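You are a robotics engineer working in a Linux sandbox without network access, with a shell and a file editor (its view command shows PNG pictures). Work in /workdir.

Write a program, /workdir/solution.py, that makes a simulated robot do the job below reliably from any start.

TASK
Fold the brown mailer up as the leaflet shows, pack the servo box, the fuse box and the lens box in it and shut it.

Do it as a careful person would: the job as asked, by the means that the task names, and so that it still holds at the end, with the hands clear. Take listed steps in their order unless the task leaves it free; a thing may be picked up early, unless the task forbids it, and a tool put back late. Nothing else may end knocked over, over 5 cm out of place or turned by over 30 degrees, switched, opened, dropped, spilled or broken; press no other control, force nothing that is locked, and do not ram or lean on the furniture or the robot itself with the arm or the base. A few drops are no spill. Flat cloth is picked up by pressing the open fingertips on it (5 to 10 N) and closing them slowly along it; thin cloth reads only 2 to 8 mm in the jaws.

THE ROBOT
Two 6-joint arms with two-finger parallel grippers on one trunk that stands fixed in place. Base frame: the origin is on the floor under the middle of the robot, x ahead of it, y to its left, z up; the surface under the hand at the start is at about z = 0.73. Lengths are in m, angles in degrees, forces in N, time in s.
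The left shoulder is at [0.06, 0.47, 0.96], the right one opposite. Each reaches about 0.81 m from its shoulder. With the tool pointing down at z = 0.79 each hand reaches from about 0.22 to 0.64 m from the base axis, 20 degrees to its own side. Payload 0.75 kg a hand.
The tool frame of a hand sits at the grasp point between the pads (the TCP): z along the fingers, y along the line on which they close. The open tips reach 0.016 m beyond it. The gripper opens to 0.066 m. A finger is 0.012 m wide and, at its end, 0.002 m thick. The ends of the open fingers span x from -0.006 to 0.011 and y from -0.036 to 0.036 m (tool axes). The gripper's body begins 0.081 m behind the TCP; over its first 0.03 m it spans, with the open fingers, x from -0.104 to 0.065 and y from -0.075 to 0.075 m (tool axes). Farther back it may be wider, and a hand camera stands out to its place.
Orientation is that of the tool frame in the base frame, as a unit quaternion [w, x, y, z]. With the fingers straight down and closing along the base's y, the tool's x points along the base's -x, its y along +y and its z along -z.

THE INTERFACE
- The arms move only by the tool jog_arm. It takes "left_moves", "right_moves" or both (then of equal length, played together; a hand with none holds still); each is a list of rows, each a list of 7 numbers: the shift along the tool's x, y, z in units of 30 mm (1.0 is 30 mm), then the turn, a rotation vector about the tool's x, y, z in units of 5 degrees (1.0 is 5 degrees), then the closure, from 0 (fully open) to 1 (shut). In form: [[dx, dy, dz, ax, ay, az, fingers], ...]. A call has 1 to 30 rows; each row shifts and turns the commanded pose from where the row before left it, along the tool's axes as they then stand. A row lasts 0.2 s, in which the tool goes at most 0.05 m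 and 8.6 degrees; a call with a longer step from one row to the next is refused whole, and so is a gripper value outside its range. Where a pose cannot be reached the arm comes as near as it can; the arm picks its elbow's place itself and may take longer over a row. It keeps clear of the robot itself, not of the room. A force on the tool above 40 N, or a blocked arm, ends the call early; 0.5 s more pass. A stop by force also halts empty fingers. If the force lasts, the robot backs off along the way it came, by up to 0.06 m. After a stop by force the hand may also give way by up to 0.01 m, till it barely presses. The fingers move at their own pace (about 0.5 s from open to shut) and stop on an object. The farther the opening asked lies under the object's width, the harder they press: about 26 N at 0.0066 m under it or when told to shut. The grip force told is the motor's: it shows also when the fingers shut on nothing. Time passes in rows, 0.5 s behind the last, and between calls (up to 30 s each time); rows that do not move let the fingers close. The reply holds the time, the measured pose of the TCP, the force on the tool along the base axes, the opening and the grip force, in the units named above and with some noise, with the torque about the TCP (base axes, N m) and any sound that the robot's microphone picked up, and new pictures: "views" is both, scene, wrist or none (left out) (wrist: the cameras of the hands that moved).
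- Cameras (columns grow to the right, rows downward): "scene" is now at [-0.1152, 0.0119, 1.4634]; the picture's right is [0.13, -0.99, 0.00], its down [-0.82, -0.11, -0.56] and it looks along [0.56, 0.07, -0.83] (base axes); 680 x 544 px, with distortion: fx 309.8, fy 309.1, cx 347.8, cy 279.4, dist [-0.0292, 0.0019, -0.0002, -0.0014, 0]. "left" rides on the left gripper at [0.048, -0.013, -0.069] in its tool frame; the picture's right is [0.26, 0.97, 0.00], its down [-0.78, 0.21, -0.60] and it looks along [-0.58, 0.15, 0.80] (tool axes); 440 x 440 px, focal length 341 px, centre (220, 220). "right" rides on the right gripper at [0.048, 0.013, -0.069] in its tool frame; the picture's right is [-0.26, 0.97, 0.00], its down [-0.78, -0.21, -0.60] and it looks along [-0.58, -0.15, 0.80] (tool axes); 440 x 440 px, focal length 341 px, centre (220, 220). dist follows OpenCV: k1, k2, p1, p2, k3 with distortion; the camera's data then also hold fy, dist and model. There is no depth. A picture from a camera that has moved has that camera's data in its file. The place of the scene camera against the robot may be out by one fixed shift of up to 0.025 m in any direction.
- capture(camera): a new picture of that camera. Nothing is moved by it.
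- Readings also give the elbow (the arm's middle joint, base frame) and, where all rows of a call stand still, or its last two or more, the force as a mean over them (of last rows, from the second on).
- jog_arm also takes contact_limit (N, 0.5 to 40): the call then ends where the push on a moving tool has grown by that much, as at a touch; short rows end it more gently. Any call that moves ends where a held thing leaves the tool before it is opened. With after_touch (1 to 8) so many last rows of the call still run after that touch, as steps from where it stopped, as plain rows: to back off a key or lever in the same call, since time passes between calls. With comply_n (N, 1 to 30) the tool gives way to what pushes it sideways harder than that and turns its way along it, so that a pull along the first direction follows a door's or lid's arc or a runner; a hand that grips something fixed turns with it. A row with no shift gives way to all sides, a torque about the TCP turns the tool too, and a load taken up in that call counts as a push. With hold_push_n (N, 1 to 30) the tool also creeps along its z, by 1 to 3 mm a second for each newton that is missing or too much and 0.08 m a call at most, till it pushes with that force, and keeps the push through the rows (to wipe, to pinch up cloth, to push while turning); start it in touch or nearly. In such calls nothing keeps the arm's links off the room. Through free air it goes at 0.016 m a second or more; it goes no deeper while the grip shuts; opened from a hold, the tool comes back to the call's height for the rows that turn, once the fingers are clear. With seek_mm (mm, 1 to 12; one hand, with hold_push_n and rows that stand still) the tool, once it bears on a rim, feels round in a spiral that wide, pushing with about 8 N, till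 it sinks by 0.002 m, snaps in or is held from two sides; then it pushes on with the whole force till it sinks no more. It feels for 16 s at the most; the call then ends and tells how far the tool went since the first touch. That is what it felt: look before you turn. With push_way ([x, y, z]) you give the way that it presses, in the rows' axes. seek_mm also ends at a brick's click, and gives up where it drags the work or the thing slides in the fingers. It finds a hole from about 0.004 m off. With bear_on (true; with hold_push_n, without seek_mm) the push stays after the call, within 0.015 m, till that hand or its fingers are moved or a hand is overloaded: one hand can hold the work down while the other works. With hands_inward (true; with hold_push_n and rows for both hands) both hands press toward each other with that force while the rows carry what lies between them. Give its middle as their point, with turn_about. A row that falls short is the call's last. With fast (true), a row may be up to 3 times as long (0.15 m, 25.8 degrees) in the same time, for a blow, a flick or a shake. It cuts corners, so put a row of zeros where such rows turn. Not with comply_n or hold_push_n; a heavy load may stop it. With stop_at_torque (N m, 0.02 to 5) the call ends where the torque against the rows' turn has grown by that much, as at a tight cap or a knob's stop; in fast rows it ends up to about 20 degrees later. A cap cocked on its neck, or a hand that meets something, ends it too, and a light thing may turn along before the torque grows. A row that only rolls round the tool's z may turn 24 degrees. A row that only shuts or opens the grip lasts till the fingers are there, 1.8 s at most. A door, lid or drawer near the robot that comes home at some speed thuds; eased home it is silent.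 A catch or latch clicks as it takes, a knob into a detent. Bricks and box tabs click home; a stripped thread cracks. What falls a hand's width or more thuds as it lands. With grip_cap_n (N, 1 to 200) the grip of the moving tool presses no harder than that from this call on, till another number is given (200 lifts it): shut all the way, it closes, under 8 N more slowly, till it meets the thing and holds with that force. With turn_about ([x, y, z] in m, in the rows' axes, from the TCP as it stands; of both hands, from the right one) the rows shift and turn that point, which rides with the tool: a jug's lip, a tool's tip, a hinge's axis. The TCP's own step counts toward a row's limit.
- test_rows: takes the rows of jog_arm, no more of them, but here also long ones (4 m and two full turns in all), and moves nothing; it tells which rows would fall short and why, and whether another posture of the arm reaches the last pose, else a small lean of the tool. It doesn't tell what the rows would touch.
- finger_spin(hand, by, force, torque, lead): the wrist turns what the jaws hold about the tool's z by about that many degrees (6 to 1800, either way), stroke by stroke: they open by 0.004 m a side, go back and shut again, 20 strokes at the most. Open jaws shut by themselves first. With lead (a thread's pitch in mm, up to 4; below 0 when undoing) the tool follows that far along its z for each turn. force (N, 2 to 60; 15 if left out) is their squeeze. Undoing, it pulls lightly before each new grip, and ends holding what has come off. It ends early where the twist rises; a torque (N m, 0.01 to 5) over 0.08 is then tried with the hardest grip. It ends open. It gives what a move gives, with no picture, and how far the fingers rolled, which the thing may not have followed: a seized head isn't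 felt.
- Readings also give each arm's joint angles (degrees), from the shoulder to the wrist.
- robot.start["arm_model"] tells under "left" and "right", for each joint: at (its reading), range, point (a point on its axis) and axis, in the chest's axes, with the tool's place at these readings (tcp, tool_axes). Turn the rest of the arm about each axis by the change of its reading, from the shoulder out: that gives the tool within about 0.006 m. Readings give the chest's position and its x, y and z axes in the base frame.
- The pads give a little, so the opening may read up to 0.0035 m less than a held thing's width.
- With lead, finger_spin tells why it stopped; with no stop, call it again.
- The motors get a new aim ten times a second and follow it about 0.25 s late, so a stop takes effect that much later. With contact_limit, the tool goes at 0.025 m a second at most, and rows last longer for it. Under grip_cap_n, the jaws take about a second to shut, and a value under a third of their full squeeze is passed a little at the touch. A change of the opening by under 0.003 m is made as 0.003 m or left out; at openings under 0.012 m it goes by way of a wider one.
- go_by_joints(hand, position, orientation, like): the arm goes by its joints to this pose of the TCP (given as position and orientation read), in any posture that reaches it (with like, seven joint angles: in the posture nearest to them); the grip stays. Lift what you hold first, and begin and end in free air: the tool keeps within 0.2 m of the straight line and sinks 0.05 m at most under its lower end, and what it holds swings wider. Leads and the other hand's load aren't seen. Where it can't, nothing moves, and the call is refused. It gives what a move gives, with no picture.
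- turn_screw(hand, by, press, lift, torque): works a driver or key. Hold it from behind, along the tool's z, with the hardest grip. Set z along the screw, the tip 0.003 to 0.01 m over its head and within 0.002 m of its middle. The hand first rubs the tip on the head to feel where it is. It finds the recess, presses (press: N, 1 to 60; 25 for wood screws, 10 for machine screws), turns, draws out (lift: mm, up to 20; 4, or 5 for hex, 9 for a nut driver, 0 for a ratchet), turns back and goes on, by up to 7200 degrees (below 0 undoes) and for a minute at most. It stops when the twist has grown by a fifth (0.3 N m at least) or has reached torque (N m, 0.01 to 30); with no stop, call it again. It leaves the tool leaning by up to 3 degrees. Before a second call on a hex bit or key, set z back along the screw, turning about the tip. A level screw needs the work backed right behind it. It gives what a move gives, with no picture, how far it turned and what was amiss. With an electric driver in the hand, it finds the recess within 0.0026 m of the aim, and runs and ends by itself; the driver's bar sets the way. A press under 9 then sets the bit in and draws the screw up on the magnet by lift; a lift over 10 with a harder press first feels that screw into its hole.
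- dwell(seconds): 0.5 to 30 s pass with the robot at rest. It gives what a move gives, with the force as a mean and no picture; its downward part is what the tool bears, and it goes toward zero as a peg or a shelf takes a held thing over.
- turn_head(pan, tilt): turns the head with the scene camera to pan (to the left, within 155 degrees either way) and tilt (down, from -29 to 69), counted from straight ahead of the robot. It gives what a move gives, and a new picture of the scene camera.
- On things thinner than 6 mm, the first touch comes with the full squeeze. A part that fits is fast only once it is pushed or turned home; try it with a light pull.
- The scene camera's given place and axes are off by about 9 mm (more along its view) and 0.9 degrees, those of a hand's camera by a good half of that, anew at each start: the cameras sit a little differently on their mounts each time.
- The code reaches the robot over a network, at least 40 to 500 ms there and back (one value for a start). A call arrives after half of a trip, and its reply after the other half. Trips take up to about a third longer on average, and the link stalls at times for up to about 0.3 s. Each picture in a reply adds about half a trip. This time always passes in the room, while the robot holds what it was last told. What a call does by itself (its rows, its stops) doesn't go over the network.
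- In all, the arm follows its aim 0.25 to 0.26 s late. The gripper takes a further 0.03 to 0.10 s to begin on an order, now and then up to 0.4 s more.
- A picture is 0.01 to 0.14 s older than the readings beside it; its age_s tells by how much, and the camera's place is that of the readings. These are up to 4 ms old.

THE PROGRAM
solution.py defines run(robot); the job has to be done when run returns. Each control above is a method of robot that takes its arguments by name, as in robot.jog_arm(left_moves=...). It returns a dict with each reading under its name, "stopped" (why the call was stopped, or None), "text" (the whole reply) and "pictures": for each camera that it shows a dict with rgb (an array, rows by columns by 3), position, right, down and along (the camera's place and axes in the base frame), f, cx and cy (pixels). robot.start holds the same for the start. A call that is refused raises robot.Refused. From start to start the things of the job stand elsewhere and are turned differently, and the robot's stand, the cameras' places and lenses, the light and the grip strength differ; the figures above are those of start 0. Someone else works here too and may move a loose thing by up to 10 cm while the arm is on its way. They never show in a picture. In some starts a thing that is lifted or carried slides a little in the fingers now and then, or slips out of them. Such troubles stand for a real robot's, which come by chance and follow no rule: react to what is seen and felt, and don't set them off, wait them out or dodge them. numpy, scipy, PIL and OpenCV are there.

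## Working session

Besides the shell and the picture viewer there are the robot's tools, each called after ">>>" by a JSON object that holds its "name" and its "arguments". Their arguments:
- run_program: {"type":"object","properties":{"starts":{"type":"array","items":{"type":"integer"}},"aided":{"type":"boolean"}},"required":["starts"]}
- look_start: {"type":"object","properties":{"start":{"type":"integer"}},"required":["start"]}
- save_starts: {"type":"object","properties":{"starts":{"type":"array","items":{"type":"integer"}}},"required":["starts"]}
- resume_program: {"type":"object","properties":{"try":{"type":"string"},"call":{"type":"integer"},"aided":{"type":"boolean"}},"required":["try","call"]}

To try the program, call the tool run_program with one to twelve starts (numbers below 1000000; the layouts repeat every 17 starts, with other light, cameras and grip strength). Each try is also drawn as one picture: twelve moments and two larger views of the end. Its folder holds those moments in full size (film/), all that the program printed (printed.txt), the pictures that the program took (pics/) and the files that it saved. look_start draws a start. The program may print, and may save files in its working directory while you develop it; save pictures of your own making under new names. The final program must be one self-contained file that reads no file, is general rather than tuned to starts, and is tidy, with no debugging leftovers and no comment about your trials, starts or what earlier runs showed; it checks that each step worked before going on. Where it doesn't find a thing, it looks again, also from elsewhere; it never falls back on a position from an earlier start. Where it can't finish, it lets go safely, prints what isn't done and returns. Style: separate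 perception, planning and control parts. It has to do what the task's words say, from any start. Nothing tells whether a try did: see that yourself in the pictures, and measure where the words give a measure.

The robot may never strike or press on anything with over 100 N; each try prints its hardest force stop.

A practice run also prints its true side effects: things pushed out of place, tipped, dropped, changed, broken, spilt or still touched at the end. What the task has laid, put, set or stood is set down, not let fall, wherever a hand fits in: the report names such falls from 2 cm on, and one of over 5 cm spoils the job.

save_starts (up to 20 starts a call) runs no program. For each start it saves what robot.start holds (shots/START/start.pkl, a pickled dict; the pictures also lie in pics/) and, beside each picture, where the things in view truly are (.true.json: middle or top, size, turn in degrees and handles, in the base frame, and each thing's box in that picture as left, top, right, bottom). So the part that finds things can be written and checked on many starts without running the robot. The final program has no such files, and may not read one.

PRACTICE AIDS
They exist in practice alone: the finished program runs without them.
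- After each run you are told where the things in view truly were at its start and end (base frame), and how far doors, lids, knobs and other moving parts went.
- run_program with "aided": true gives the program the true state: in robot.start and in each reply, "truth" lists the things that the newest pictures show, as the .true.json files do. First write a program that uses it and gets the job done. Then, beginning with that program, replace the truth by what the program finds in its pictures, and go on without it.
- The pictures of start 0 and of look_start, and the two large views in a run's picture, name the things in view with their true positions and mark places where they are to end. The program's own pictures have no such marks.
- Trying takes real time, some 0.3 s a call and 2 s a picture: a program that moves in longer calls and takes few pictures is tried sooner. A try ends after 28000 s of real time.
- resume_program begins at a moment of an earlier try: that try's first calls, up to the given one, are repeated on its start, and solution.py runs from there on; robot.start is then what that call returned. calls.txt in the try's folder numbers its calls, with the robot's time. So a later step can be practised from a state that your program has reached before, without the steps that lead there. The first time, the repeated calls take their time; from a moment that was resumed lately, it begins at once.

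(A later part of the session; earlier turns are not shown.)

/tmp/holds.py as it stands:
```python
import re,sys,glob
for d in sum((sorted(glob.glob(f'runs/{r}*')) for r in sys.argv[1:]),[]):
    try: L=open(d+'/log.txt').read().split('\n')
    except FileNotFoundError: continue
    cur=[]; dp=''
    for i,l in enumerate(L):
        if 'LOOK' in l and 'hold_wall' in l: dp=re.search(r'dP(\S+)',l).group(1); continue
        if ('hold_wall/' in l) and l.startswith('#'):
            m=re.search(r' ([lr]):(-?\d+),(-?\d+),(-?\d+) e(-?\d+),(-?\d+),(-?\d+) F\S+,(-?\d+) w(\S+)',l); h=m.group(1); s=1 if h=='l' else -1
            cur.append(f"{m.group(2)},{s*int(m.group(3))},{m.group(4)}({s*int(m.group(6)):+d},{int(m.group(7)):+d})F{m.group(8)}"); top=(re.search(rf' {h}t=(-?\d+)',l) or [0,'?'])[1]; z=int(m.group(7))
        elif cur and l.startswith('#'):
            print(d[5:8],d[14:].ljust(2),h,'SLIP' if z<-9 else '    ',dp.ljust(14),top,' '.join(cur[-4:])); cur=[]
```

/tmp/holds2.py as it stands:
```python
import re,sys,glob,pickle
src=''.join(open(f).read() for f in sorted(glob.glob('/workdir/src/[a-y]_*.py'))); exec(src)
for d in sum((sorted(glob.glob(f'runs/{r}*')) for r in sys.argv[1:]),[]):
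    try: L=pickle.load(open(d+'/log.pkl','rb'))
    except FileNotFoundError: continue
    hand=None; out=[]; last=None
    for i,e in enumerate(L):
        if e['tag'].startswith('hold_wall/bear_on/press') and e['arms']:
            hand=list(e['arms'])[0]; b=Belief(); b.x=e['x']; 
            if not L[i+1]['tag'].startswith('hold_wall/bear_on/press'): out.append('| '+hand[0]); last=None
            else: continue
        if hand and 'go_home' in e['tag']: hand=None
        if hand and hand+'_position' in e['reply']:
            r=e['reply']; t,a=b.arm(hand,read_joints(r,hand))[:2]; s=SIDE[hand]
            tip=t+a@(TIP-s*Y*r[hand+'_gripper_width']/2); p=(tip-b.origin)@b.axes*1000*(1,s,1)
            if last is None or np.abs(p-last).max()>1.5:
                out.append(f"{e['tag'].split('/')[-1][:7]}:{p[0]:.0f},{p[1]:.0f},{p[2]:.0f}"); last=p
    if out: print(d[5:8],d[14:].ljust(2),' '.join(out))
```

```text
truly, parts that move: brown mailer right back ear turns from 90 (shut) to 0 (open) degrees: 0 at the start, -1.9 to 155.3 on the way, 89.5 at the end; brown mailer right outer wall turns from 90 (shut) to 0 (open) degrees: -0 at the start, -4.5 to 90.7 on the way, 89.6 at the end; brown mailer right wall top turns from 90 (shut) to 0 (open) degrees: 0 at the start, -0.7 to 98.2 on the way, 95 at the end; brown mailer right lid wing turns from 90 (shut) to 0 (open) degrees: 0 at the start, 0 to 172 on the way, 102.7 at the end; brown mailer right inner wall turns from 90 (shut) to 0 (open) degrees: 0 at the start, 0 to 110.4 on the way, 85.3 at the end; brown mailer back wall turns from 90 (shut) to 0 (open) degrees: -0 at the start, -0.1 to 135.9 on the way, 91.1 at the end; brown mailer lid turns from 90 (shut) to 0 (open) degrees: -0 at the start, -1.9 to 91.5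 on the way, 91.3 at the end; brown mailer tuck flap turns from 90 (shut) to 0 (open) degrees: -0 at the start, -0 to 106.3 on the way, 88.2 at the end
DONE

start 50: the program ran to its end; ended at 1863 s after 774 calls; force stops 0; side effects: none; picture: runs/105_start50/film.png
truly, at the start (base frame, m): brown mailer middle [0.257, 0.007, 0.731], turned -92.0 degrees; servo box middle [0.429, -0.212, 0.739], turned -114.0 degrees; brown mailer inside top [0.261, 0.007, 0.733], turned -92.0 degrees; fuse box middle [0.345, 0.297, 0.739], turned -47.0 degrees; lens box middle [0.426, 0.232, 0.739], turned 159.0 degrees; brown mailer right lid wing middle [0.423, -0.104, 0.731], turned to 0.0 degrees (shut 90.0, open 0.0); brown mailer right back ear middle [0.336, -0.111, 0.731], turned to 0.0 degrees (shut 90.0, open 0.0); brown mailer lid middle [0.427, 0.0, 0.731], turned to -0.0 degrees (shut 90.0, open 0.0); brown mailer back wall middle [0.343, 0.003, 0.731], turned to -0.0 degrees (shut 90.0, open 0.0); brown mailer right outer wall middle [0.251, -0.116, 0.731], turned to -0.0 degrees (shut 90.0, open 0.0); brown mailer right wall top middle [0.25, -0.149, 0.731], turned to 0.0 degrees (shut 90.0, open 0.0); brown mailer right inner wall middle [0.249, -0.181, 0.731], turned to 0.0 degrees (shut 90.0, open 0.0); brown mailer tuck flap middle [0.508, -0.003, 0.731], turned to -0.0 degrees (shut 90.0, open 0.0); measuring glass middle [0.355, 0.38, 0.763], turned -70.0 degrees; mailer leaflet middle [0.674, -0.025, 0.875], turned -90.0 degrees; brown mailer left lid wing middle [0.432, 0.103, 0.731], turned to 0.0 degrees (shut 90.0, open 0.0)
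truly, at the end (base frame, m): brown mailer middle [0.379, -0.025, 0.731], turned -91.0 degrees; servo box middle [0.386, -0.058, 0.742], turned 0.0 degrees; fuse box middle [0.403, -0.001, 0.742], turned -92.0 degrees; lens box middle [0.36, -0.001, 0.742], turned 89.0 degrees; measuring glass middle [0.355, 0.38, 0.763], turned -70.0 degrees; hopper cover middle [0.25, 0.445, 0.742], turned -90.0 degrees; clamp knob middle [0.23, 0.565, 0.741], turned -90.0 degrees; swing arm middle [0.309, 0.562, 0.741], turned -96.0 degrees; glass cradle middle [0.46, 0.385, 0.742], turned -90.0 degrees; stand base middle [0.44, 0.555, 0.741], turned -90.0 degrees; brown mailer right wall top middle [0.378, -0.115, 0.791], turned to 87.8 degrees (shut 90.0, open 0.0); brown mailer right outer wall middle [0.378, -0.119, 0.761], turned to 89.5 degrees (shut 90.0, open 0.0); brown mailer right inner wall middle [0.378, -0.112, 0.762], turned to 91.5 degrees (shut 90.0, open 0.0); brown mailer right lid wing middle [0.379, -0.102, 0.767], turned to 102.8 degrees (shut 90.0, open 0.0); stopper rod middle [0.358, 0.74, 0.806], turned -90.0 degrees; brown mailer left wall top middle [0.38, 0.065, 0.79], turned to 94.0 degrees (shut 90.0, open 0.0)
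truly, parts that move: brown mailer right lid wing turns from 90 (shut) to 0 (open) degrees: 0 at the start, -22.5 to 172 on the way, 102.8 at the end; brown mailer right back ear turns from 90 (shut) to 0 (open) degrees: 0 at the start, -1.2 to 154.4 on the way, 89.5 at the end; brown mailer lid turns from 90 (shut) to 0 (open) degrees: -0 at the start, -1.3 to 91.5 on the way, 91.5 at the end; brown mailer back wall turns from 90 (shut) to 0 (open) degrees: -0 at the start, -0.1 to 136.9 on the way, 90.9 at the end; brown mailer right outer wall turns from 90 (shut) to 0 (open) degrees: -0 at the start, -0.2 to 90.7 on the way, 89.5 at the end; brown mailer right wall top turns from 90 (shut) to 0 (open) degrees: 0 at the start, -0.3 to 98.3 on the way, 87.8 at the end; brown mailer right inner wall turns from 90 (shut) to 0 (open) degrees: 0 at the start, 0 to 109.4 on the way, 91.5 at the end; brown mailer tuck flap turns from 90 (shut) to 0 (open) degrees: -0 at the start, -0 to 107.7 on the way, 88.1 at the end
DONE

start 51: the program ran to its end; ended at 1832 s after 813 calls; force stops 0; side effects: none; picture: runs/105_start51/film.png
truly, at the start (base frame, m): brown mailer middle [0.343, 0.106, 0.731], turned -91.0 degrees; servo box middle [0.517, -0.097, 0.739], turned -16.0 degrees; brown mailer inside top [0.347, 0.106, 0.733], turned -91.0 degrees; fuse box middle [0.496, 0.279, 0.739], turned 172.0 degrees; lens box middle [0.447, 0.362, 0.739], turned -115.0 degrees; brown mailer left inner wall middle [0.345, 0.294, 0.731], turned to 0.0 degrees (shut 90.0, open 0.0); brown mailer left wall top middle [0.345, 0.262, 0.731], turned to 0.0 degrees (shut 90.0, open 0.0); brown mailer left outer wall middle [0.344, 0.229, 0.731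], turned to -0.0 degrees (shut 90.0, open 0.0); brown mailer right front ear middle [0.256, -0.008, 0.731], turned to -0.0 degrees (shut 90.0, open 0.0); brown mailer left back ear middle [0.429, 0.22, 0.731], turned to 0.0 degrees (shut 90.0, open 0.0); brown mailer right wall top middle [0.34, -0.05, 0.731], turned to 0.0 degrees (shut 90.0, open 0.0); measuring glass middle [0.405, 0.48, 0.763], turned -70.0 degrees; brown mailer right outer wall middle [0.341, -0.017, 0.731], turned to -0.0 degrees (shut 90.0, open 0.0); brown mailer right inner wall middle [0.34, -0.082, 0.731], turned to 0.0 degrees (shut 90.0, open 0.0); brown mailer left front ear middle [0.259, 0.222, 0.731], turned to -0.0 degrees (shut 90.0, open 0.0); brown mailer right back ear middle [0.426, -0.01, 0.731], turned to 0.0 degrees (shut 90.0, open 0.0)
truly, at the end (base frame, m): measuring glass middle [0.405, 0.48, 0.763], turned -70.0 degrees; hopper cover middle [0.3, 0.545, 0.742], turned -90.0 degrees; glass cradle middle [0.51, 0.485, 0.742], turned -90.0 degrees; clamp knob middle [0.28, 0.665, 0.741], turned -90.0 degrees; swing arm middle [0.359, 0.662, 0.741], turned -96.0 degrees; brown mailer left wall top middle [0.372, 0.097, 0.791], turned to 84.7 degrees (shut 90.0, open 0.0); brown mailer left outer wall middle [0.372, 0.1, 0.761], turned to 89.5 degrees (shut 90.0, open 0.0); brown mailer right wall top middle [0.383, -0.083, 0.79], turned to 94.9 degrees (shut 90.0, open 0.0); brown mailer left inner wall middle [0.373, 0.093, 0.762], turned to 94.6 degrees (shut 90.0, open 0.0); brown mailer left lid wing middle [0.373, 0.084, 0.769], turned to 102.3 degrees (shut 90.0, open 0.0); brown mailer right outer wall middle [0.383, -0.087, 0.761], turned to 89.6 degrees (shut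 90.0, open 0.0); brown mailer right inner wall middle [0.383, -0.08, 0.761], turned to 85.0 degrees (shut 90.0, open 0.0); stand base middle [0.49, 0.655, 0.741], turned -90.0 degrees; brown mailer lid middle [0.378, 0.007, 0.79], turned to 89.9 degrees (shut 90.0, open 0.0); brown mailer tuck flap middle [0.324, 0.004, 0.763], turned to 89.7 degrees (shut 90.0, open 0.0); brown mailer front wall middle [0.321, 0.003, 0.761], turned to 89.4 degrees (shut 90.0, open 0.0)
truly, parts that move: brown mailer left inner wall turns from 90 (shut) to 0 (open) degrees: 0 at the start, 0 to 109.5 on the way, 94.6 at the end; brown mailer left wall top turns from 90 (shut) to 0 (open) degrees: 0 at the start, -0.7 to 97.6 on the way, 84.7 at the end; brown mailer left outer wall turns from 90 (shut) to 0 (open) degrees: -0 at the start, -0.1 to 90.8 on the way, 89.5 at the end; brown mailer right front ear turns from 90 (shut) to 0 (open) degrees: -0 at the start, -3.8 to 164 on the way, 89.5 at the end; brown mailer left back ear turns from 90 (shut) to 0 (open) degrees: 0 at the start, -1.2 to 152 on the way, 89.5 at the end; brown mailer right wall top turns from 90 (shut) to 0 (open) degrees: 0 at the start, -1.7 to 98.2 on the way, 94.9 at the end; brown mailer right outer wall turns from 90 (shut) to 0 (open) degrees: -0 at the start, -0.7 to 90.7 on the way, 89.6 at the end; brown mailer right inner wall turns from 90 (shut) to 0 (open) degrees: 0 at the start, 0 to 107.7 on the way, 85 at the end
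DONE

start 52: the program ran to its end; ended at 2032 s after 880 calls; force stops 0; side effects: none; picture: runs/105_start52/film.png
truly, at the start (base frame, m): brown mailer middle [0.271, 0.008, 0.731], turned -80.0 degrees; servo box middle [0.427, -0.268, 0.739], turned 32.0 degrees; brown mailer inside top [0.275, 0.009, 0.733], turned -80.0 degrees; fuse box middle [0.395, 0.26, 0.739], turned 176.0 degrees; lens box middle [0.242, 0.288, 0.739], turned 130.0 degrees; brown mailer right back ear middle [0.373, -0.091, 0.731], turned to 0.0 degrees (shut 90.0, open 0.0); brown mailer right outer wall middle [0.291, -0.113, 0.731], turned to -0.0 degrees (shut 90.0, open 0.0); brown mailer right wall top middle [0.297, -0.146, 0.731], turned to 0.0 degrees (shut 90.0, open 0.0); brown mailer back wall middle [0.356, 0.022, 0.731], turned to -0.0 degrees (shut 90.0, open 0.0); brown mailer right inner wall middle [0.302, -0.178, 0.731], turned to 0.0 degrees (shut 90.0, open 0.0); brown mailer right lid wing middle [0.457, -0.066, 0.731], turned to 0.0 degrees (shut 90.0, open 0.0); brown mailer right front ear middle [0.206, -0.119, 0.731], turned to -0.0 degrees (shut 90.0, open 0.0); brown mailer left back ear middle [0.335, 0.135, 0.731], turned to 0.0 degrees (shut 90.0, open 0.0); brown mailer lid middle [0.439, 0.036, 0.731], turned to -0.0 degrees (shut 90.0, open 0.0); brown mailer left lid wing middle [0.423, 0.139, 0.731], turned to 0.0 degrees (shut 90.0, open 0.0); measuring glass middle [0.355, 0.38, 0.763], turned -70.0 degrees
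truly, at the end (base frame, m): brown mailer middle [0.371, 0.03, 0.731], turned 14.0 degrees; lens box middle [0.324, 0.0, 0.742], turned -169.0 degrees; measuring glass middle [0.355, 0.38, 0.763], turned -70.0 degrees; hopper cover middle [0.25, 0.445, 0.742], turned -90.0 degrees; clamp knob middle [0.23, 0.565, 0.741], turned -90.0 degrees; swing arm middle [0.309, 0.562, 0.741], turned -96.0 degrees; glass cradle middle [0.46, 0.385, 0.742], turned -90.0 degrees; stand base middle [0.44, 0.555, 0.741], turned -90.0 degrees; brown mailer back wall middle [0.357, 0.085, 0.761], turned to 90.9 degrees (shut 90.0, open 0.0); stopper rod middle [0.358, 0.74, 0.806], turned -90.0 degrees; brown mailer lid middle [0.367, 0.044, 0.826], turned to 48.3 degrees (shut 90.0, open 0.0); brown mailer tuck flap middle [0.384, -0.021, 0.868], turned to 28.3 degrees (shut 90.0, open 0.0); brown mailer left lid wing middle [0.296, 0.011, 0.811], turned to 102.5 degrees (shut 90.0, open 0.0); bean hopper middle [0.43, 0.74, 0.778], turned -90.0 degrees; brown mailer right lid wing middle [0.446, 0.048, 0.811], turned to 101.9 degrees (shut 90.0, open 0.0); brown mailer left wall top middle [0.283, 0.008, 0.79], turned to 93.9 degrees (shut 90.0, open 0.0)
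truly, parts that move: brown mailer right back ear turns from 90 (shut) to 0 (open) degrees: 0 at the start, -1.2 to 155.1 on the way, 89.5 at the end; brown mailer right outer wall turns from 90 (shut) to 0 (open) degrees: -0 at the start, -0.2 to 92.2 on the way, 89.5 at the end; brown mailer right wall top turns from 90 (shut) to 0 (open) degrees: 0 at the start, -0.6 to 98.1 on the way, 88.7 at the end; brown mailer back wall turns from 90 (shut) to 0 (open) degrees: -0 at the start, -0.1 to 137.3 on the way, 90.9 at the end; brown mailer right inner wall turns from 90 (shut) to 0 (open) degrees: 0 at the start, 0 to 110.4 on the way, 90.6 at the end; brown mailer right lid wing turns from 90 (shut) to 0 (open) degrees: 0 at the start, -23.6 to 172 on the way, 101.9 at the end; brown mailer right front ear turns from 90 (shut) to 0 (open) degrees: -0 at the start, -2.3 to 158.3 on the way, 89.5 at the end; brown mailer left back ear turns from 90 (shut) to 0 (open) degrees: 0 at the start, -3.9 to 157 on the way, 89.5 at the end
STOPPED in shut the lid: could not fold the lid part

start 53: the program ran to its end; ended at 2074 s after 865 calls; force stops 0; side effects: none; picture: runs/105_start53/film.png
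truly, at the start (base frame, m): brown mailer middle [0.318, -0.035, 0.731], turned -114.0 degrees; servo box middle [0.349, -0.276, 0.739], turned 32.0 degrees; brown mailer inside top [0.322, -0.036, 0.733], turned -114.0 degrees; fuse box middle [0.408, 0.239, 0.739], turned 119.0 degrees; lens box middle [0.269, 0.169, 0.739], turned 66.0 degrees; brown mailer left front ear middle [0.288, 0.105, 0.731], turned to -0.0 degrees (shut 90.0, open 0.0); brown mailer left wall top middle [0.382, 0.108, 0.731], turned to 0.0 degrees (shut 90.0, open 0.0); brown mailer left outer wall middle [0.368, 0.078, 0.731], turned to -0.0 degrees (shut 90.0, open 0.0); brown mailer left inner wall middle [0.395, 0.137, 0.731], turned to 0.0 degrees (shut 90.0, open 0.0); brown mailer left back ear middle [0.442, 0.036, 0.731], turned to 0.0 degrees (shut 90.0, open 0.0); brown mailer front wall middle [0.24, 0.0, 0.731], turned to 0.0 degrees (shut 90.0, open 0.0); brown mailer right back ear middle [0.349, -0.174, 0.731], turned to 0.0 degrees (shut 90.0, open 0.0); brown mailer right outer wall middle [0.268, -0.147, 0.731], turned to -0.0 degrees (shut 90.0, open 0.0); brown mailer right wall top middle [0.255, -0.177, 0.731], turned to 0.0 degrees (shut 90.0, open 0.0); brown mailer right inner wall middle [0.242, -0.207, 0.731], turned to 0.0 degrees (shut 90.0, open 0.0); brown mailer back wall middle [0.397, -0.069, 0.731], turned to -0.0 degrees (shut 90.0, open 0.0)
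truly, at the end (base frame, m): brown mailer middle [0.375, -0.024, 0.732], turned -89.0 degrees; fuse box middle [0.402, 0.003, 0.742], turned -90.0 degrees; lens box middle [0.358, 0.001, 0.742], turned -89.0 degrees; measuring glass middle [0.355, 0.38, 0.763], turned -70.0 degrees; hopper cover middle [0.25, 0.445, 0.742], turned -90.0 degrees; clamp knob middle [0.23, 0.565, 0.741], turned -90.0 degrees; swing arm middle [0.309, 0.562, 0.741], turned -96.0 degrees; glass cradle middle [0.46, 0.385, 0.742], turned -90.0 degrees; stand base middle [0.44, 0.555, 0.741], turned -90.0 degrees; brown mailer right wall top middle [0.377, -0.114, 0.791], turned to 88.7 degrees (shut 90.0, open 0.0); brown mailer right outer wall middle [0.377, -0.117, 0.761], turned to 89.5 degrees (shut 90.0, open 0.0); brown mailer right inner wall middle [0.377, -0.11, 0.762], turned to 90.6 degrees (shut 90.0, open 0.0); brown mailer right lid wing middle [0.377, -0.101, 0.767], turned to 102.8 degrees (shut 90.0, open 0.0); stopper rod middle [0.358, 0.74, 0.806], turned -90.0 degrees; brown mailer left wall top middle [0.374, 0.067, 0.79], turned to 95.0 degrees (shut 90.0, open 0.0); brown mailer left outer wall middle [0.374, 0.07, 0.761], turned to 89.6 degrees (shut 90.0, open 0.0)
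truly, parts that move: brown mailer left front ear turns from 90 (shut) to 0 (open) degrees: -0 at the start, -6.1 to 159.7 on the way, 89.5 at the end; brown mailer left wall top turns from 90 (shut) to 0 (open) degrees: 0 at the start, -4.9 to 98.3 on the way, 95 at the end; brown mailer left outer wall turns from 90 (shut) to 0 (open) degrees: -0 at the start, -2 to 90.5 on the way, 89.6 at the end; brown mailer left inner wall turns from 90 (shut) to 0 (open) degrees: 0 at the start, 0 to 109.4 on the way, 85.1 at the end; brown mailer left back ear turns from 90 (shut) to 0 (open) degrees: 0 at the start, -3.1 to 149.6 on the way, 89.5 at the end; brown mailer front wall turns from 90 (shut) to 0 (open) degrees: 0 at the start, 0 to 139 on the way, 89.5 at the end; brown mailer right back ear turns from 90 (shut) to 0 (open) degrees: 0 at the start, -1.2 to 152.7 on the way, 89.5 at the end; brown mailer right outer wall turns from 90 (shut) to 0 (open) degrees: -0 at the start, -0.2 to 90.6 on the way, 89.5 at the end
DONE

start 54: the program ran to its end; ended at 1964 s after 809 calls; force stops 0; side effects: none; picture: runs/105_start54/film.png
truly, at the start (base frame, m): brown mailer middle [0.277, 0.036, 0.731], turned -106.0 degrees; servo box middle [0.373, -0.202, 0.739], turned -158.0 degrees; brown mailer inside top [0.281, 0.035, 0.733], turned -106.0 degrees; fuse box middle [0.292, 0.298, 0.739], turned -170.0 degrees; lens box middle [0.476, 0.29, 0.739], turned 120.0 degrees; brown mailer right back ear middle [0.327, -0.097, 0.731], turned to 0.0 degrees (shut 90.0, open 0.0); brown mailer right lid wing middle [0.413, -0.11, 0.731], turned to 0.0 degrees (shut 90.0, open 0.0); measuring glass middle [0.355, 0.43, 0.763], turned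 -70.0 degrees; brown mailer back wall middle [0.36, 0.013, 0.731], turned to -0.0 degrees (shut 90.0, open 0.0); brown mailer right outer wall middle [0.243, -0.082, 0.731], turned to -0.0 degrees (shut 90.0, open 0.0); brown mailer right wall top middle [0.234, -0.113, 0.731], turned to 0.0 degrees (shut 90.0, open 0.0); brown mailer lid middle [0.441, -0.01, 0.731], turned to -0.0 degrees (shut 90.0, open 0.0); glass cradle middle [0.46, 0.435, 0.742], turned -90.0 degrees; brown mailer right inner wall middle [0.225, -0.145, 0.731], turned to 0.0 degrees (shut 90.0, open 0.0); brown mailer left inner wall middle [0.329, 0.217, 0.731], turned to 0.0 degrees (shut 90.0, open 0.0); brown mailer left wall top middle [0.32, 0.186, 0.731], turned to 0.0 degrees (shut 90.0, open 0.0)
truly, at the end (base frame, m): brown mailer middle [0.381, 0.009, 0.732], turned -88.0 degrees; measuring glass middle [0.355, 0.43, 0.763], turned -70.0 degrees; hopper cover middle [0.25, 0.495, 0.742], turned -90.0 degrees; glass cradle middle [0.46, 0.435, 0.742], turned -90.0 degrees; clamp knob middle [0.23, 0.615, 0.741], turned -90.0 degrees; swing arm middle [0.309, 0.612, 0.741], turned -96.0 degrees; stand base middle [0.44, 0.605, 0.741], turned -90.0 degrees; brown mailer left wall top middle [0.378, 0.099, 0.791], turned to 83.2 degrees (shut 90.0, open 0.0); brown mailer left outer wall middle [0.377, 0.103, 0.761], turned to 89.6 degrees (shut 90.0, open 0.0); brown mailer right wall top middle [0.384, -0.081, 0.79], turned to 95.0 degrees (shut 90.0, open 0.0); brown mailer left inner wall middle [0.378, 0.096, 0.762], turned to 96.1 degrees (shut 90.0, open 0.0); brown mailer left lid wing middle [0.379, 0.086, 0.767], turned to 102.8 degrees (shut 90.0, open 0.0); brown mailer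 right outer wall middle [0.384, -0.084, 0.761], turned to 89.6 degrees (shut 90.0, open 0.0); brown mailer right inner wall middle [0.384, -0.078, 0.761], turned to 85.1 degrees (shut 90.0, open 0.0); stopper rod middle [0.358, 0.79, 0.806], turned -90.0 degrees; brown mailer lid middle [0.381, 0.009, 0.788], turned to 91.5 degrees (shut 90.0, open 0.0)
truly, parts that move: brown mailer right back ear turns from 90 (shut) to 0 (open) degrees: 0 at the start, -3.8 to 154.3 on the way, 89.5 at the end; brown mailer right lid wing turns from 90 (shut) to 0 (open) degrees: 0 at the start, 0 to 172 on the way, 102.8 at the end; brown mailer back wall turns from 90 (shut) to 0 (open) degrees: -0 at the start, -0.1 to 137.2 on the way, 90.9 at the end; brown mailer right outer wall turns from 90 (shut) to 0 (open) degrees: -0 at the start, -0.9 to 90.7 on the way, 89.6 at the end; brown mailer right wall top turns from 90 (shut) to 0 (open) degrees: 0 at the start, -0.5 to 98.4 on the way, 95 at the end; brown mailer lid turns from 90 (shut) to 0 (open) degrees: -0 at the start, -2.2 to 91.5 on the way, 91.5 at the end; brown mailer right inner wall turns from 90 (shut) to 0 (open) degrees: 0 at the start, 0 to 108.9 on the way, 85.1 at the end; brown mailer left inner wall turns from 90 (shut) to 0 (open) degrees: 0 at the start, 0 to 110.2 on the way, 96.1 at the end
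DONE

start 55: the program ran to its end; ended at 1808 s after 773 calls; force stops 0; side effects: none; picture: runs/105_start55/film.png
truly, at the start (base frame, m): brown mailer middle [0.306, 0.06, 0.731], turned -89.0 degrees; servo box middle [0.438, -0.231, 0.739], turned -18.0 degrees; brown mailer inside top [0.31, 0.06, 0.733], turned -89.0 degrees; fuse box middle [0.296, 0.344, 0.739], turned -11.0 degrees; lens box middle [0.403, 0.298, 0.739], turned 87.0 degrees; measuring glass middle [0.405, 0.43, 0.763], turned -70.0 degrees; brown mailer left back ear middle [0.39, 0.175, 0.731], turned to 0.0 degrees (shut 90.0, open 0.0); brown mailer left inner wall middle [0.304, 0.248, 0.731], turned to 0.0 degrees (shut 90.0, open 0.0); brown mailer left wall top middle [0.305, 0.215, 0.731], turned to 0.0 degrees (shut 90.0, open 0.0); brown mailer left lid wing middle [0.476, 0.165, 0.731], turned to 0.0 degrees (shut 90.0, open 0.0); brown mailer left outer wall middle [0.305, 0.183, 0.731], turned to -0.0 degrees (shut 90.0, open 0.0); glass cradle middle [0.51, 0.435, 0.742], turned -90.0 degrees; brown mailer right outer wall middle [0.307, -0.063, 0.731], turned to -0.0 degrees (shut 90.0, open 0.0); brown mailer right front ear middle [0.222, -0.056, 0.731], turned to -0.0 degrees (shut 90.0, open 0.0); brown mailer right wall top middle [0.307, -0.096, 0.731], turned to 0.0 degrees (shut 90.0, open 0.0); brown mailer right inner wall middle [0.308, -0.129, 0.731], turned to 0.0 degrees (shut 90.0, open 0.0)
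truly, at the end (base frame, m): measuring glass middle [0.405, 0.43, 0.763], turned -70.0 degrees; hopper cover middle [0.3, 0.495, 0.742], turned -90.0 degrees; clamp knob middle [0.28, 0.615, 0.741], turned -90.0 degrees; swing arm middle [0.359, 0.612, 0.741], turned -96.0 degrees; glass cradle middle [0.51, 0.435, 0.742], turned -90.0 degrees; brown mailer left wall top middle [0.387, 0.104, 0.791], turned to 88.6 degrees (shut 90.0, open 0.0); brown mailer left outer wall middle [0.387, 0.108, 0.761], turned to 89.5 degrees (shut 90.0, open 0.0); brown mailer left inner wall middle [0.387, 0.101, 0.762], turned to 90.7 degrees (shut 90.0, open 0.0); stand base middle [0.49, 0.605, 0.741], turned -90.0 degrees; brown mailer right wall top middle [0.378, -0.076, 0.79], turned to 95.0 degrees (shut 90.0, open 0.0); brown mailer left lid wing middle [0.387, 0.091, 0.767], turned to 102.8 degrees (shut 90.0, open 0.0); brown mailer right outer wall middle [0.377, -0.079, 0.761], turned to 89.6 degrees (shut 90.0, open 0.0); brown mailer right inner wall middle [0.378, -0.072, 0.761], turned to 85.0 degrees (shut 90.0, open 0.0); brown mailer front wall middle [0.325, 0.017, 0.761], turned to 89.3 degrees (shut 90.0, open 0.0); brown mailer tuck flap middle [0.328, 0.017, 0.76], turned to 88.2 degrees (shut 90.0, open 0.0); brown mailer lid middle [0.383, 0.014, 0.788], turned to 91.3 degrees (shut 90.0, open 0.0)
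truly, parts that move: brown mailer left back ear turns from 90 (shut) to 0 (open) degrees: 0 at the start, -1.2 to 151.5 on the way, 89.5 at the end; brown mailer left inner wall turns from 90 (shut) to 0 (open) degrees: 0 at the start, 0 to 109.8 on the way, 90.7 at the end; brown mailer left wall top turns from 90 (shut) to 0 (open) degrees: 0 at the start, -1.6 to 98 on the way, 88.6 at the end; brown mailer left lid wing turns from 90 (shut) to 0 (open) degrees: 0 at the start, -23.8 to 172 on the way, 102.8 at the end; brown mailer left outer wall turns from 90 (shut) to 0 (open) degrees: -0 at the start, -0.2 to 90.7 on the way, 89.5 at the end; brown mailer right outer wall turns from 90 (shut) to 0 (open) degrees: -0 at the start, -2.9 to 90.6 on the way, 89.6 at the end; brown mailer right front ear turns from 90 (shut) to 0 (open) degrees: -0 at the start, -3.5 to 159.9 on the way, 89.5 at the end; brown mailer right wall top turns from 90 (shut) to 0 (open) degrees: 0 at the start, -0.5 to 98.3 on the way, 95 at the end
DONE
```

```bash
cd /workdir; grep -v '^#' runs/105_start129/log.txt | cut -c1-220 | tail -40; tail -60 runs/105_start129/log.txt | cut -c1-200
```

```text
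== 397 t=997 fold the left back ear part M389,-32,1 f=70 b=62 li=15 rfe=96 rbe=92
== 423 t=1075 fold the left front ear part M389,-32,1 f=70 b=63 lbe=91 rfe=96 rbe=91 rw=2 ri=18
== 439 t=1133 STEP fold and lock one side wall M389,-32,2 f=68 b=63 lfe=99 rfe=95 rbe=91 rw=2 ri=18
== 439 t=1133 lock the right wall M389,-32,2 f=68 b=63 lfe=99 rfe=95 rbe=91 rw=2 ri=18
   near r:ri=-0
   near r:ri=-1
   near r:ri=-1
   near r:ri=-1
   near r:ri=-1
   near r:ri=-1
   near r:ri=-1
   near r:ri=-1
   near r:ri=-1
   near r:ri=-1
   near r:ri=-1
   near r:ri=3
== 536 t=1357 STEP fold and lock the other side wall M387,-27,1 f=88 li=15 rfe=90 ro=90 rt=87 ri=92
== 536 t=1357 lock the left wall M387,-27,1 f=88 li=15 rfe=90 ro=90 rt=87 ri=92
   near l:li=1
   near l:li=-1
   near l:li=0
   near l:li=-1
   near l:li=-1
   near l:li=-1
   near l:li=-1
   near l:li=-1
   near l:li=-1
   near l:li=-1
   near l:li=-1
   near l:li=3
== 619 t=1529 STEP pack the boxes M389,-31,1 f=89 rfe=90 ro=90 rt=87 ri=92
== 620 t=1529 pack the servo box M389,-31,1 f=89 rfe=90 ro=90 rt=87 ri=92
== 634 t=1564 pack the fuse box M389,-31,1 f=89 b=89 lt=91 li=88 rfe=90 ro=90 rt=87 ri=92
== 652 t=1622 pack the lens box M389,-31,1 f=89 b=89 lo=90 lt=91 li=88 ro=90 rt=87 ri=92
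== 664 t=1666 pack the lens box M389,-31,1 b=89 rbe=90 ro=90 rt=87 ri=92
== 674 t=1697 pack the lens box M389,-31,1 b=89 rbe=90 ro=90 rt=87 ri=92
== 683 t=1726 pack the lens box M389,-31,1 b=89 rbe=90 ro=90 rt=87 ri=92
== 693 t=1757 pack the lens box M389,-31,1 b=89 rbe=90 ro=90 rt=87 ri=92
== 703 t=1787 pack the lens box M389,-31,1 b=89 rbe=90 ro=90 rt=87 ri=92
RESULT STOPPED in pack the boxes: could not pack the lens box t=1817 cpu=241 M389,-31,1 b=89 rbe=90 ro=90 rt=87 ri=92
#654 pick/go_home/travel l:-115,437,213 e-0,-0,0 F5,-2,2 w66.0/0 | M389,-31,1 b=89 rbe=90 ro=90 rt=87 ri=92
#655 transfer/pick/travel r:-73,-339,77 e-2,2,-0 F1,1,2 w62.1/0 | M389,-31,1 b=89 rbe=90 ro=90 rt=87 ri=92
#656 transfer/pick/travel r:-73,-339,76 e-2,2,-1 F-0,1,3 w62.1/0 | M389,-31,1 b=89 rbe=90 ro=90 rt=87 ri=92
#657 SIGHT pack/transfer/pick right lens False  true 235,292,739,-89
#658 search_views/go_home/travel r:-119,-362,214 e-0,0,1 F-1,0,-4 w66.0/0 | M389,-31,1 b=89 rbe=90 ro=90 rt=87 ri=92
#660 find_box/inspect/travel r:-164,-283,111 e-3,-0,0 F2,-1,2 w66.0/0 | M389,-31,1 b=89 rbe=90 ro=90 rt=87 ri=92
#661 SIGHT pick/find_box/inspect right lens False  true 235,292,739,-89
#662 find_box/inspect/travel r:-112,-343,101 e-9,8,-4 F4,2,-3 w66.0/0 | M389,-31,1 b=89 rbe=90 ro=90 rt=87 ri=92
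#663 find_box/inspect/travel r:-98,-350,106 e-0,-0,1 F4,3,-2 w66.0/0 | M389,-31,1 b=89 rbe=90 ro=90 rt=87 ri=92
#664 SIGHT pick/find_box/inspect right lens True 316,-379,88 true 235,292,739,-89
== 664 t=1666 pack the lens box M389,-31,1 b=89 rbe=90 ro=90 rt=87 ri=92
#665 transfer/pick/travel r:-81,-348,86 e-12,-5,9 F-6,-2,-0 w62.1/0 | M389,-31,1 b=89 rbe=90 ro=90 rt=87 ri=92
#666 transfer/pick/travel r:-71,-343,77 e-1,-1,0 F-4,-1,1 w62.1/0 | M389,-31,1 b=89 rbe=90 ro=90 rt=87 ri=92
#667 SIGHT pack/transfer/pick right lens False  true 235,292,739,-89
#668 search_views/go_home/travel r:-120,-362,215 e-1,0,2 F-1,0,-4 w66.0/0 | M389,-31,1 b=89 rbe=90 ro=90 rt=87 ri=92
#670 find_box/inspect/travel r:-163,-284,111 e-2,-1,-1 F1,-0,2 w66.0/0 | M389,-31,1 b=89 rbe=90 ro=90 rt=87 ri=92
#671 SIGHT pick/find_box/inspect right lens False  true 235,292,739,-89
#672 find_box/inspect/travel r:-113,-343,101 e-10,9,-3 F4,3,-2 w66.0/0 | M389,-31,1 b=89 rbe=90 ro=90 rt=87 ri=92
#673 find_box/inspect/travel r:-98,-350,107 e0,0,2 F3,3,-1 w66.0/0 | M389,-31,1 b=89 rbe=90 ro=90 rt=87 ri=92
#674 SIGHT pick/find_box/inspect right lens True 316,-378,88 true 235,292,739,-89
== 674 t=1697 pack the lens box M389,-31,1 b=89 rbe=90 ro=90 rt=87 ri=92
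#675 transfer/pick/travel r:-72,-340,78 e-2,1,1 F-5,-1,0 w62.1/0 | M389,-31,1 b=89 rbe=90 ro=90 rt=87 ri=92
#676 SIGHT pack/transfer/pick right lens False  true 235,292,739,-89
#677 search_views/go_home/travel r:-119,-361,215 e-1,1,2 F1,-0,-5 w66.0/0 | M389,-31,1 b=89 rbe=90 ro=90 rt=87 ri=92
#679 find_box/inspect/travel r:-164,-280,110 e-3,3,-1 F1,-1,2 w66.0/0 | M389,-31,1 f=89 b=89 rbe=90 ro=90 rt=87 ri=92
#680 SIGHT pick/find_box/inspect right lens False  true 235,292,739,-89
#681 find_box/inspect/travel r:-112,-343,101 e-10,9,-3 F4,4,-1 w66.0/0 | M389,-31,1 b=89 rbe=90 ro=90 rt=87 ri=92
#682 find_box/inspect/travel r:-97,-350,108 e1,0,2 F5,1,-1 w66.0/0 | M389,-31,1 b=89 rbe=90 ro=90 rt=87 ri=92
#683 SIGHT pick/find_box/inspect right lens True 316,-378,88 true 235,292,739,-89
== 683 t=1726 pack the lens box M389,-31,1 b=89 rbe=90 ro=90 rt=87 ri=92
#684 transfer/pick/travel r:-80,-347,87 e-11,-4,10 F-5,-2,1 w62.1/0 | M389,-31,1 b=89 rbe=90 ro=90 rt=87 ri=92
#685 transfer/pick/travel r:-71,-340,78 e-1,0,1 F-2,-1,1 w62.1/0 | M389,-31,1 b=89 rbe=90 ro=90 rt=87 ri=92
#686 SIGHT pack/transfer/pick right lens False  true 235,292,739,-89
#687 search_views/go_home/travel r:-120,-361,214 e-1,1,1 F-1,1,-2 w66.0/0 | M389,-31,1 b=89 rbe=90 ro=90 rt=87 ri=92
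#689 find_box/inspect/travel r:-164,-283,112 e-2,0,1 F2,-1,2 w66.0/0 | M389,-31,1 f=89 b=89 rbe=90 ro=90 rt=87 ri=92
#690 SIGHT pick/find_box/inspect right lens False  true 235,292,739,-89
#691 find_box/inspect/travel r:-113,-343,102 e-10,9,-2 F4,4,-1 w66.0/0 | M389,-31,1 b=89 rbe=90 ro=90 rt=87 ri=92
#692 find_box/inspect/travel r:-98,-350,107 e-0,-0,2 F4,4,-1 w66.0/0 | M389,-31,1 b=89 rbe=90 ro=90 rt=87 ri=92
#693 SIGHT pick/find_box/inspect right lens True 316,-379,88 true 235,292,739,-89
== 693 t=1757 pack the lens box M389,-31,1 b=89 rbe=90 ro=90 rt=87 ri=92
#694 transfer/pick/travel r:-69,-351,86 e-13,-7,10 F-5,-2,1 w62.1/0 | M389,-31,1 b=89 rbe=90 ro=90 rt=87 ri=92
#695 transfer/pick/travel r:-61,-342,78 e-3,1,2 F-5,-1,1 w62.1/0 | M389,-31,1 b=89 rbe=90 ro=90 rt=87 ri=92
#696 SIGHT pack/transfer/pick right lens False  true 235,292,739,-89
#697 search_views/go_home/travel r:-119,-361,214 e-0,1,1 F5,0,2 w66.0/0 | M389,-31,1 b=89 rbe=90 ro=90 rt=87 ri=92
#699 find_box/inspect/travel r:-164,-283,113 e-2,-0,1 F-1,-2,1 w66.0/0 | M389,-31,1 b=89 rbe=90 ro=90 rt=87 ri=92
#700 SIGHT pick/find_box/inspect right lens False  true 235,292,739,-89
#701 find_box/inspect/travel r:-112,-343,101 e-10,9,-3 F4,4,-2 w66.0/0 | M389,-31,1 b=89 rbe=90 ro=90 rt=87 ri=92
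#702 find_box/inspect/travel r:-98,-350,107 e-0,0,2 F4,3,-2 w66.0/0 | M389,-31,1 b=89 rbe=90 ro=90 rt=87 ri=92
#703 SIGHT pick/find_box/inspect right lens True 316,-379,88 true 235,292,739,-89
== 703 t=1787 pack the lens box M389,-31,1 b=89 rbe=90 ro=90 rt=87 ri=92
#704 transfer/pick/travel r:-69,-350,86 e-13,-6,10 F-5,-2,0 w62.1/0 | M389,-31,1 b=89 rbe=90 ro=90 rt=87 ri=92
#705 transfer/pick/travel r:-60,-341,77 e-2,1,1 F-5,-1,2 w62.1/0 | M389,-31,1 b=89 rbe=90 ro=90 rt=87 ri=92
#706 SIGHT pack/transfer/pick right lens False  true 235,292,739,-89
#707 search_views/go_home/travel r:-119,-363,215 e-0,-0,2 F5,0,2 w66.0/0 | M389,-31,1 b=89 rbe=90 ro=90 rt=87 ri=92
#709 find_box/inspect/travel r:-163,-282,111 e-1,1,-0 F1,-1,3 w66.0/0 | M389,-31,1 f=89 b=89 rbe=90 ro=90 rt=87 ri=92
#710 SIGHT pick/find_box/inspect right lens False  true 235,292,739,-89
#711 find_box/inspect/travel r:-113,-342,102 e-10,9,-2 F4,4,-1 w66.0/0 | M389,-31,1 b=89 rbe=90 ro=90 rt=87 ri=92
#712 find_box/inspect/travel r:-98,-350,108 e0,0,3 F4,4,-1 w66.0/0 | M389,-31,1 b=89 rbe=90 ro=90 rt=87 ri=92
#713 SIGHT pick/find_box/inspect right lens True 316,-379,88 true 235,292,739,-89
RESULT STOPPED in pack the boxes: could not pack the lens box t=1817 cpu=241 M389,-31,1 b=89 rbe=90 ro=90 rt=87 ri=92
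```

```bash
cd /workdir; grep -v '^#' runs/105_start52/log.txt | cut -c1-220 | tail -30; python3 /tmp/holds.py 105; python3 /tmp/holds2.py 105 | cut -c1-400
```

```text
   near l:li=-0
   near l:li=-0
   near l:li=-0
   near l:li=-0
   near l:li=-0
   near l:li=-0
   near l:li=3
== 606 t=1267 STEP pack the boxes M374,-30,-1 f=89 rfe=90 ro=90 rt=89 ri=90
== 607 t=1267 pack the servo box M374,-30,-1 f=89 rfe=90 ro=90 rt=89 ri=90
== 621 t=1300 pack the fuse box M374,-30,-1 f=89 b=89 lt=93 li=86 rfe=90 ro=90 rt=89 ri=90
== 636 t=1338 pack the lens box M374,-30,-1 f=89 b=89 lo=90 lt=93 li=86 rfe=90 rt=89 ri=90
== 650 t=1368 pack the lens box M374,-30,-1 f=89 lo=90 lt=93 li=86
== 664 t=1398 STEP bend the tuck and the wings M374,-30,-1 f=89 b=89 lo=90 lt=93 li=86 rfe=90 rt=89 ri=90
== 664 t=1398 fold the tuck part M374,-30,-1 f=89 b=89 lo=90 lt=93 li=86 rfe=90 rt=89 ri=90
== 690 t=1475 fold the left wing part M374,-30,-1 f=90 b=90 t=59 lo=90 lt=93 li=86 ro=90 rt=89 ri=90
   near l:lw=3
   near l:lw=0
   near l:lw=1
== 709 t=1528 fold the right wing part M374,-31,-1 f=90 b=89 lo=90 lt=93 li=86 rbe=90 ro=90 rt=89 ri=90
   near r:rw=-1
   near r:rw=2
== 743 t=1641 STEP shut the lid M374,-30,-1 f=90 b=90 t=59 lw=103 lo=90 lt=93 li=86 rw=103 rt=89 ri=90
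== 743 t=1641 fold the lid part M374,-30,-1 f=90 b=90 t=59 lw=103 lo=90 lt=93 li=86 rw=103 rt=89 ri=90
== 743 t=1641 fold the lid part M374,-30,-1 f=90 b=90 t=59 lw=103 lo=90 lt=93 li=86 rw=103 rt=89 ri=90
While trying to fold the lid part: the finger does not stay on the side wall.
== 826 t=1832 fold the lid part M378,1,-5 lw=103 lo=90 lt=95 rw=102 rt=89
While trying to fold the lid part: the right arm cannot reach [0.4 0.  0.9].
== 849 t=1886 fold the lid part M378,2,-5 lw=103 lt=94 rw=102 ro=90 rt=89
While trying to fold the lid part: the right arm cannot reach [0.4 0.  0.9].
RESULT STOPPED in shut the lid: could not fold the lid part t=2032 cpu=462 M371,30,104 b=91 l=48 t=28 lw=102 lt=94 rw=102
105 113 r      0.7,-2.2,-0.5  90 -2,97,60(+0,+2)F3 1,97,52(+1,+2)F4 3,99,48(+3,-2)F9 8,104,46(+7,-4)F21
105 113 r      0.7,-2.2,-0.5  90 -5,147,106(+1,+2)F-5
105 113 r      -0.8,-2.2,0.0  90 -2,97,60(+0,+1)F3 2,97,52(+0,+2)F3 2,99,48(+2,-2)F11 2,99,48(+2,-2)F22
105 121 l      6.2,2.3,0.9    95 -2,98,58(+1,+0)F4 2,96,51(+1,+1)F4 2,97,48(+2,-2)F10 3,97,46(+1,-4)F24
105 121 l      6.2,2.3,0.9    94 1,146,106(+2,+1)F-5
105 121 l      5.5,2.5,0.2    94 -0,100,56(+4,-2)F3 1,96,49(+2,-1)F4 2,96,47(+3,-3)F11 2,96,46(+2,-4)F27
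105 213 r      3.4,-0.2,-0.3  94 -3,97,56(+0,-2)F4 2,97,49(+0,-1)F4 2,97,48(+0,-2)F11 3,98,47(+1,-3)F24
105 213 r      3.4,-0.2,-0.3  95 3,146,104(+0,-1)F-5
105 213 r      2.9,1.0,0.1    95 -3,97,56(+0,-2)F3 3,96,50(+0,+0)F2 3,98,47(+1,-3)F11 3,98,47(+2,-3)F26
105 48 r      1.5,1.4,0.2    95 -1,96,57(+0,-1)F4 1,97,51(+0,+1)F4 1,98,48(+1,-2)F10 1,99,47(+1,-3)F24
105 48 r      1.5,1.4,0.2    95 1,147,104(+1,-1)F-6
105 48 r      1.4,1.2,0.3    95 -1,98,57(+1,-1)F4 2,97,50(+1,-1)F4 2,97,48(+1,-2)F9 2,98,47(+1,-2)F23
105 49 r      10.4,4.9,0.4   95 -1,97,58(+0,+0)F4 -1,95,51(-2,+1)F4 -1,96,48(+0,-2)F11 -1,97,47(+0,-3)F25
105 49 r      10.4,4.9,0.4   95 2,147,105(+0,+0)F-5
105 49 r      9.5,5.7,0.4    95 -2,97,59(+0,+1)F4 0,95,51(-1,+0)F3 1,97,47(+1,-3)F10 1,98,47(+1,-3)F24
105 50 l      1.4,2.0,0.8    94 -3,95,59(-2,+0)F3 -0,98,50(-1,+0)F4 1,98,49(+0,-1)F11 1,98,48(+0,-2)F24
105 50 l      1.4,2.0,0.8    95 2,146,104(-1,+0)F-4
105 50 l      0.9,0.6,0.4    94 -3,96,58(-1,+0)F3 1,96,51(-1,+1)F4 1,97,48(+0,-2)F12 1,97,47(-1,-3)F26
105 51 r      -4.0,-0.5,0.3  94 2,96,50(+2,+0)F4 2,96,49(+2,-1)F12 -1,101,35(+7,-14)F12 4,144,102(+1,-2)F-4
105 51 r      -2.6,-0.6,-0.2 95 -5,95,59(+1,+1)F4 3,95,51(+1,+1)F3 3,97,48(+2,-2)F9 4,97,47(+3,-3)F24
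105 51 r      -2.6,-0.6,-0.2 95 4,141,105(-2,+1)F-5
105 51 r      -3.7,-0.9,0.3  95 -4,97,59(+1,+1)F3 1,98,51(+1,+1)F3 2,99,48(+3,-2)F11 2,100,47(+3,-3)F24
105 52 l      7.1,2.6,0.8    95 -2,95,58(-2,-1)F3 2,97,50(-2,+0)F3 3,99,47(+0,-3)F10 4,99,46(+0,-4)F21
105 52 l      7.1,2.6,0.8    95 -0,148,101(+0,-3)F-5
105 52 l      7.7,1.8,0.2    95 2,96,48(-2,-2)F4 2,97,46(-1,-4)F10 1,103,35(+4,-15)F13 2,146,104(-1,-1)F-4
105 52 l      16.1,3.7,0.1   95 3,94,49(-1,-1)F4 3,96,47(+0,-3)F9 2,102,32(+6,-17)F14 5,145,103(+0,-2)F-5
105 52 l SLIP 18.4,3.4,0.2   95 -2,93,57(+0,-1)F3 1,92,50(-1,+0)F3 2,94,46(+1,-4)F10 -0,100,31(+6,-18)F14
105 52 l      7.7,3.1,0.3    95 -2,95,58(-1,-1)F4 1,97,51(-1,+1)F4 1,100,47(+2,-3)F10 1,101,46(+2,-4)F21
105 52 l      7.3,3.2,0.1    94 -2,95,57(-2,-1)F3 1,98,50(-1,+0)F4 1,100,47(+0,-3)F8 1,100,46(+0,-4)F24
105 53 l      6.1,2.9,0.6    91 -0,95,57(-2,-1)F3 -1,97,50(-2,+0)F5 -1,98,47(+0,-3)F11 -0,98,46(+0,-4)F22
105 53 l      6.1,2.9,0.6    91 1,146,104(-1,+0)F-4
105 53 l      5.1,2.3,0.4    95 -1,97,58(+0,-1)F5 1,95,50(-2,+0)F3 1,96,47(-1,-3)F10 2,97,46(+0,-4)F22
105 54 r      0.5,-1.2,-0.4  95 -1,98,59(+1,+0)F3 1,97,50(+1,+0)F4 1,97,48(+1,-2)F9 2,98,47(+1,-3)F23
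105 54 r      0.5,-1.2,-0.4  95 1,148,104(+2,-1)F-5
105 54 r      1.3,0.2,-0.1   95 -2,97,58(+0,+0)F4 1,96,50(+0,+0)F4 1,97,47(+1,-3)F11 2,98,47(+1,-3)F23
105 55 r      4.4,-0.1,-0.3  95 -2,96,58(-1,+0)F4 0,95,52(-2,+2)F3 -0,97,48(+0,-2)F10 -0,97,47(+0,-3)F23
105 55 r      4.4,-0.1,-0.3  95 1,144,104(-2,-1)F-5
105 55 r      3.4,0.9,-0.2   95 -2,96,59(-1,+1)F3 0,96,51(-2,+1)F3 -0,97,48(-1,-2)F12 0,98,47(+0,-3)F23
105 113 | r press:7,94,59 wait:-4,110,24 retire:3,138,119 travel:7,138,127 approac:6,87,72 land:11,88,65 | r press:2,89,61
105 121 | l press:2,87,60 retire:1,138,118 travel:-1,139,126 approac:-0,92,69 land:1,87,61 | l press:2,86,59
105 213 | r press:2,88,60 retire:2,137,116 travel:-1,138,123 approac:-2,90,68 land:3,89,62 | r press:3,88,60
105 48 | r press:1,89,61 retire:1,138,116 travel:-1,139,124 approac:0,90,70 land:2,89,62 | r press:2,88,60
105 49 | r press:-1,87,60 retire:1,137,117 travel:-2,136,126 approac:-2,88,71 land:-0,86,63 | r press:1,88,60
105 50 | l press:1,89,61 retire:1,138,117 travel:-3,139,124 approac:-3,89,70 land:1,89,63 | l press:1,87,61
105 51 | r press:-1,92,47 retire:4,135,114 travel:-3,136,124 approac:-6,96,71 land:3,96,63 | r press:4,87,60 retire:2,133,118 travel:-4,137,126 approac:-4,90,71 land:1,90,64 | r press:1,90,60
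105 52 | l press:3,90,59 retire:1,139,113 travel:-1,135,122 approac:-1,88,68 land:4,89,60 | l press:1,93,47 retire:2,138,116 travel:-2,134,122 travel:10,149,123 approac:4,99,69 land:11,99,61 | l press:2,93,44 retire:5,137,115 travel:-1,134,123 approac:2,95,69 land:5,95,62 | l press:-0,90,44 grip:2,82,66 let_go:-0,83,78 back_ou:1,131,112 travel:-131,364,213 jump:-131,372,210 let_go:-131,373,209 tra
105 53 | l press:-0,88,60 retire:0,138,117 travel:0,138,125 approac:-1,89,70 land:2,87,62 | l press:1,87,60
105 54 | r press:2,88,60 retire:1,139,116 travel:-0,139,123 approac:-1,89,70 land:1,88,62 | r press:1,88,60
105 55 | r press:-0,87,60 retire:0,136,116 travel:-2,136,124 approac:-3,88,71 land:0,88,64 | r press:-0,88,60
```

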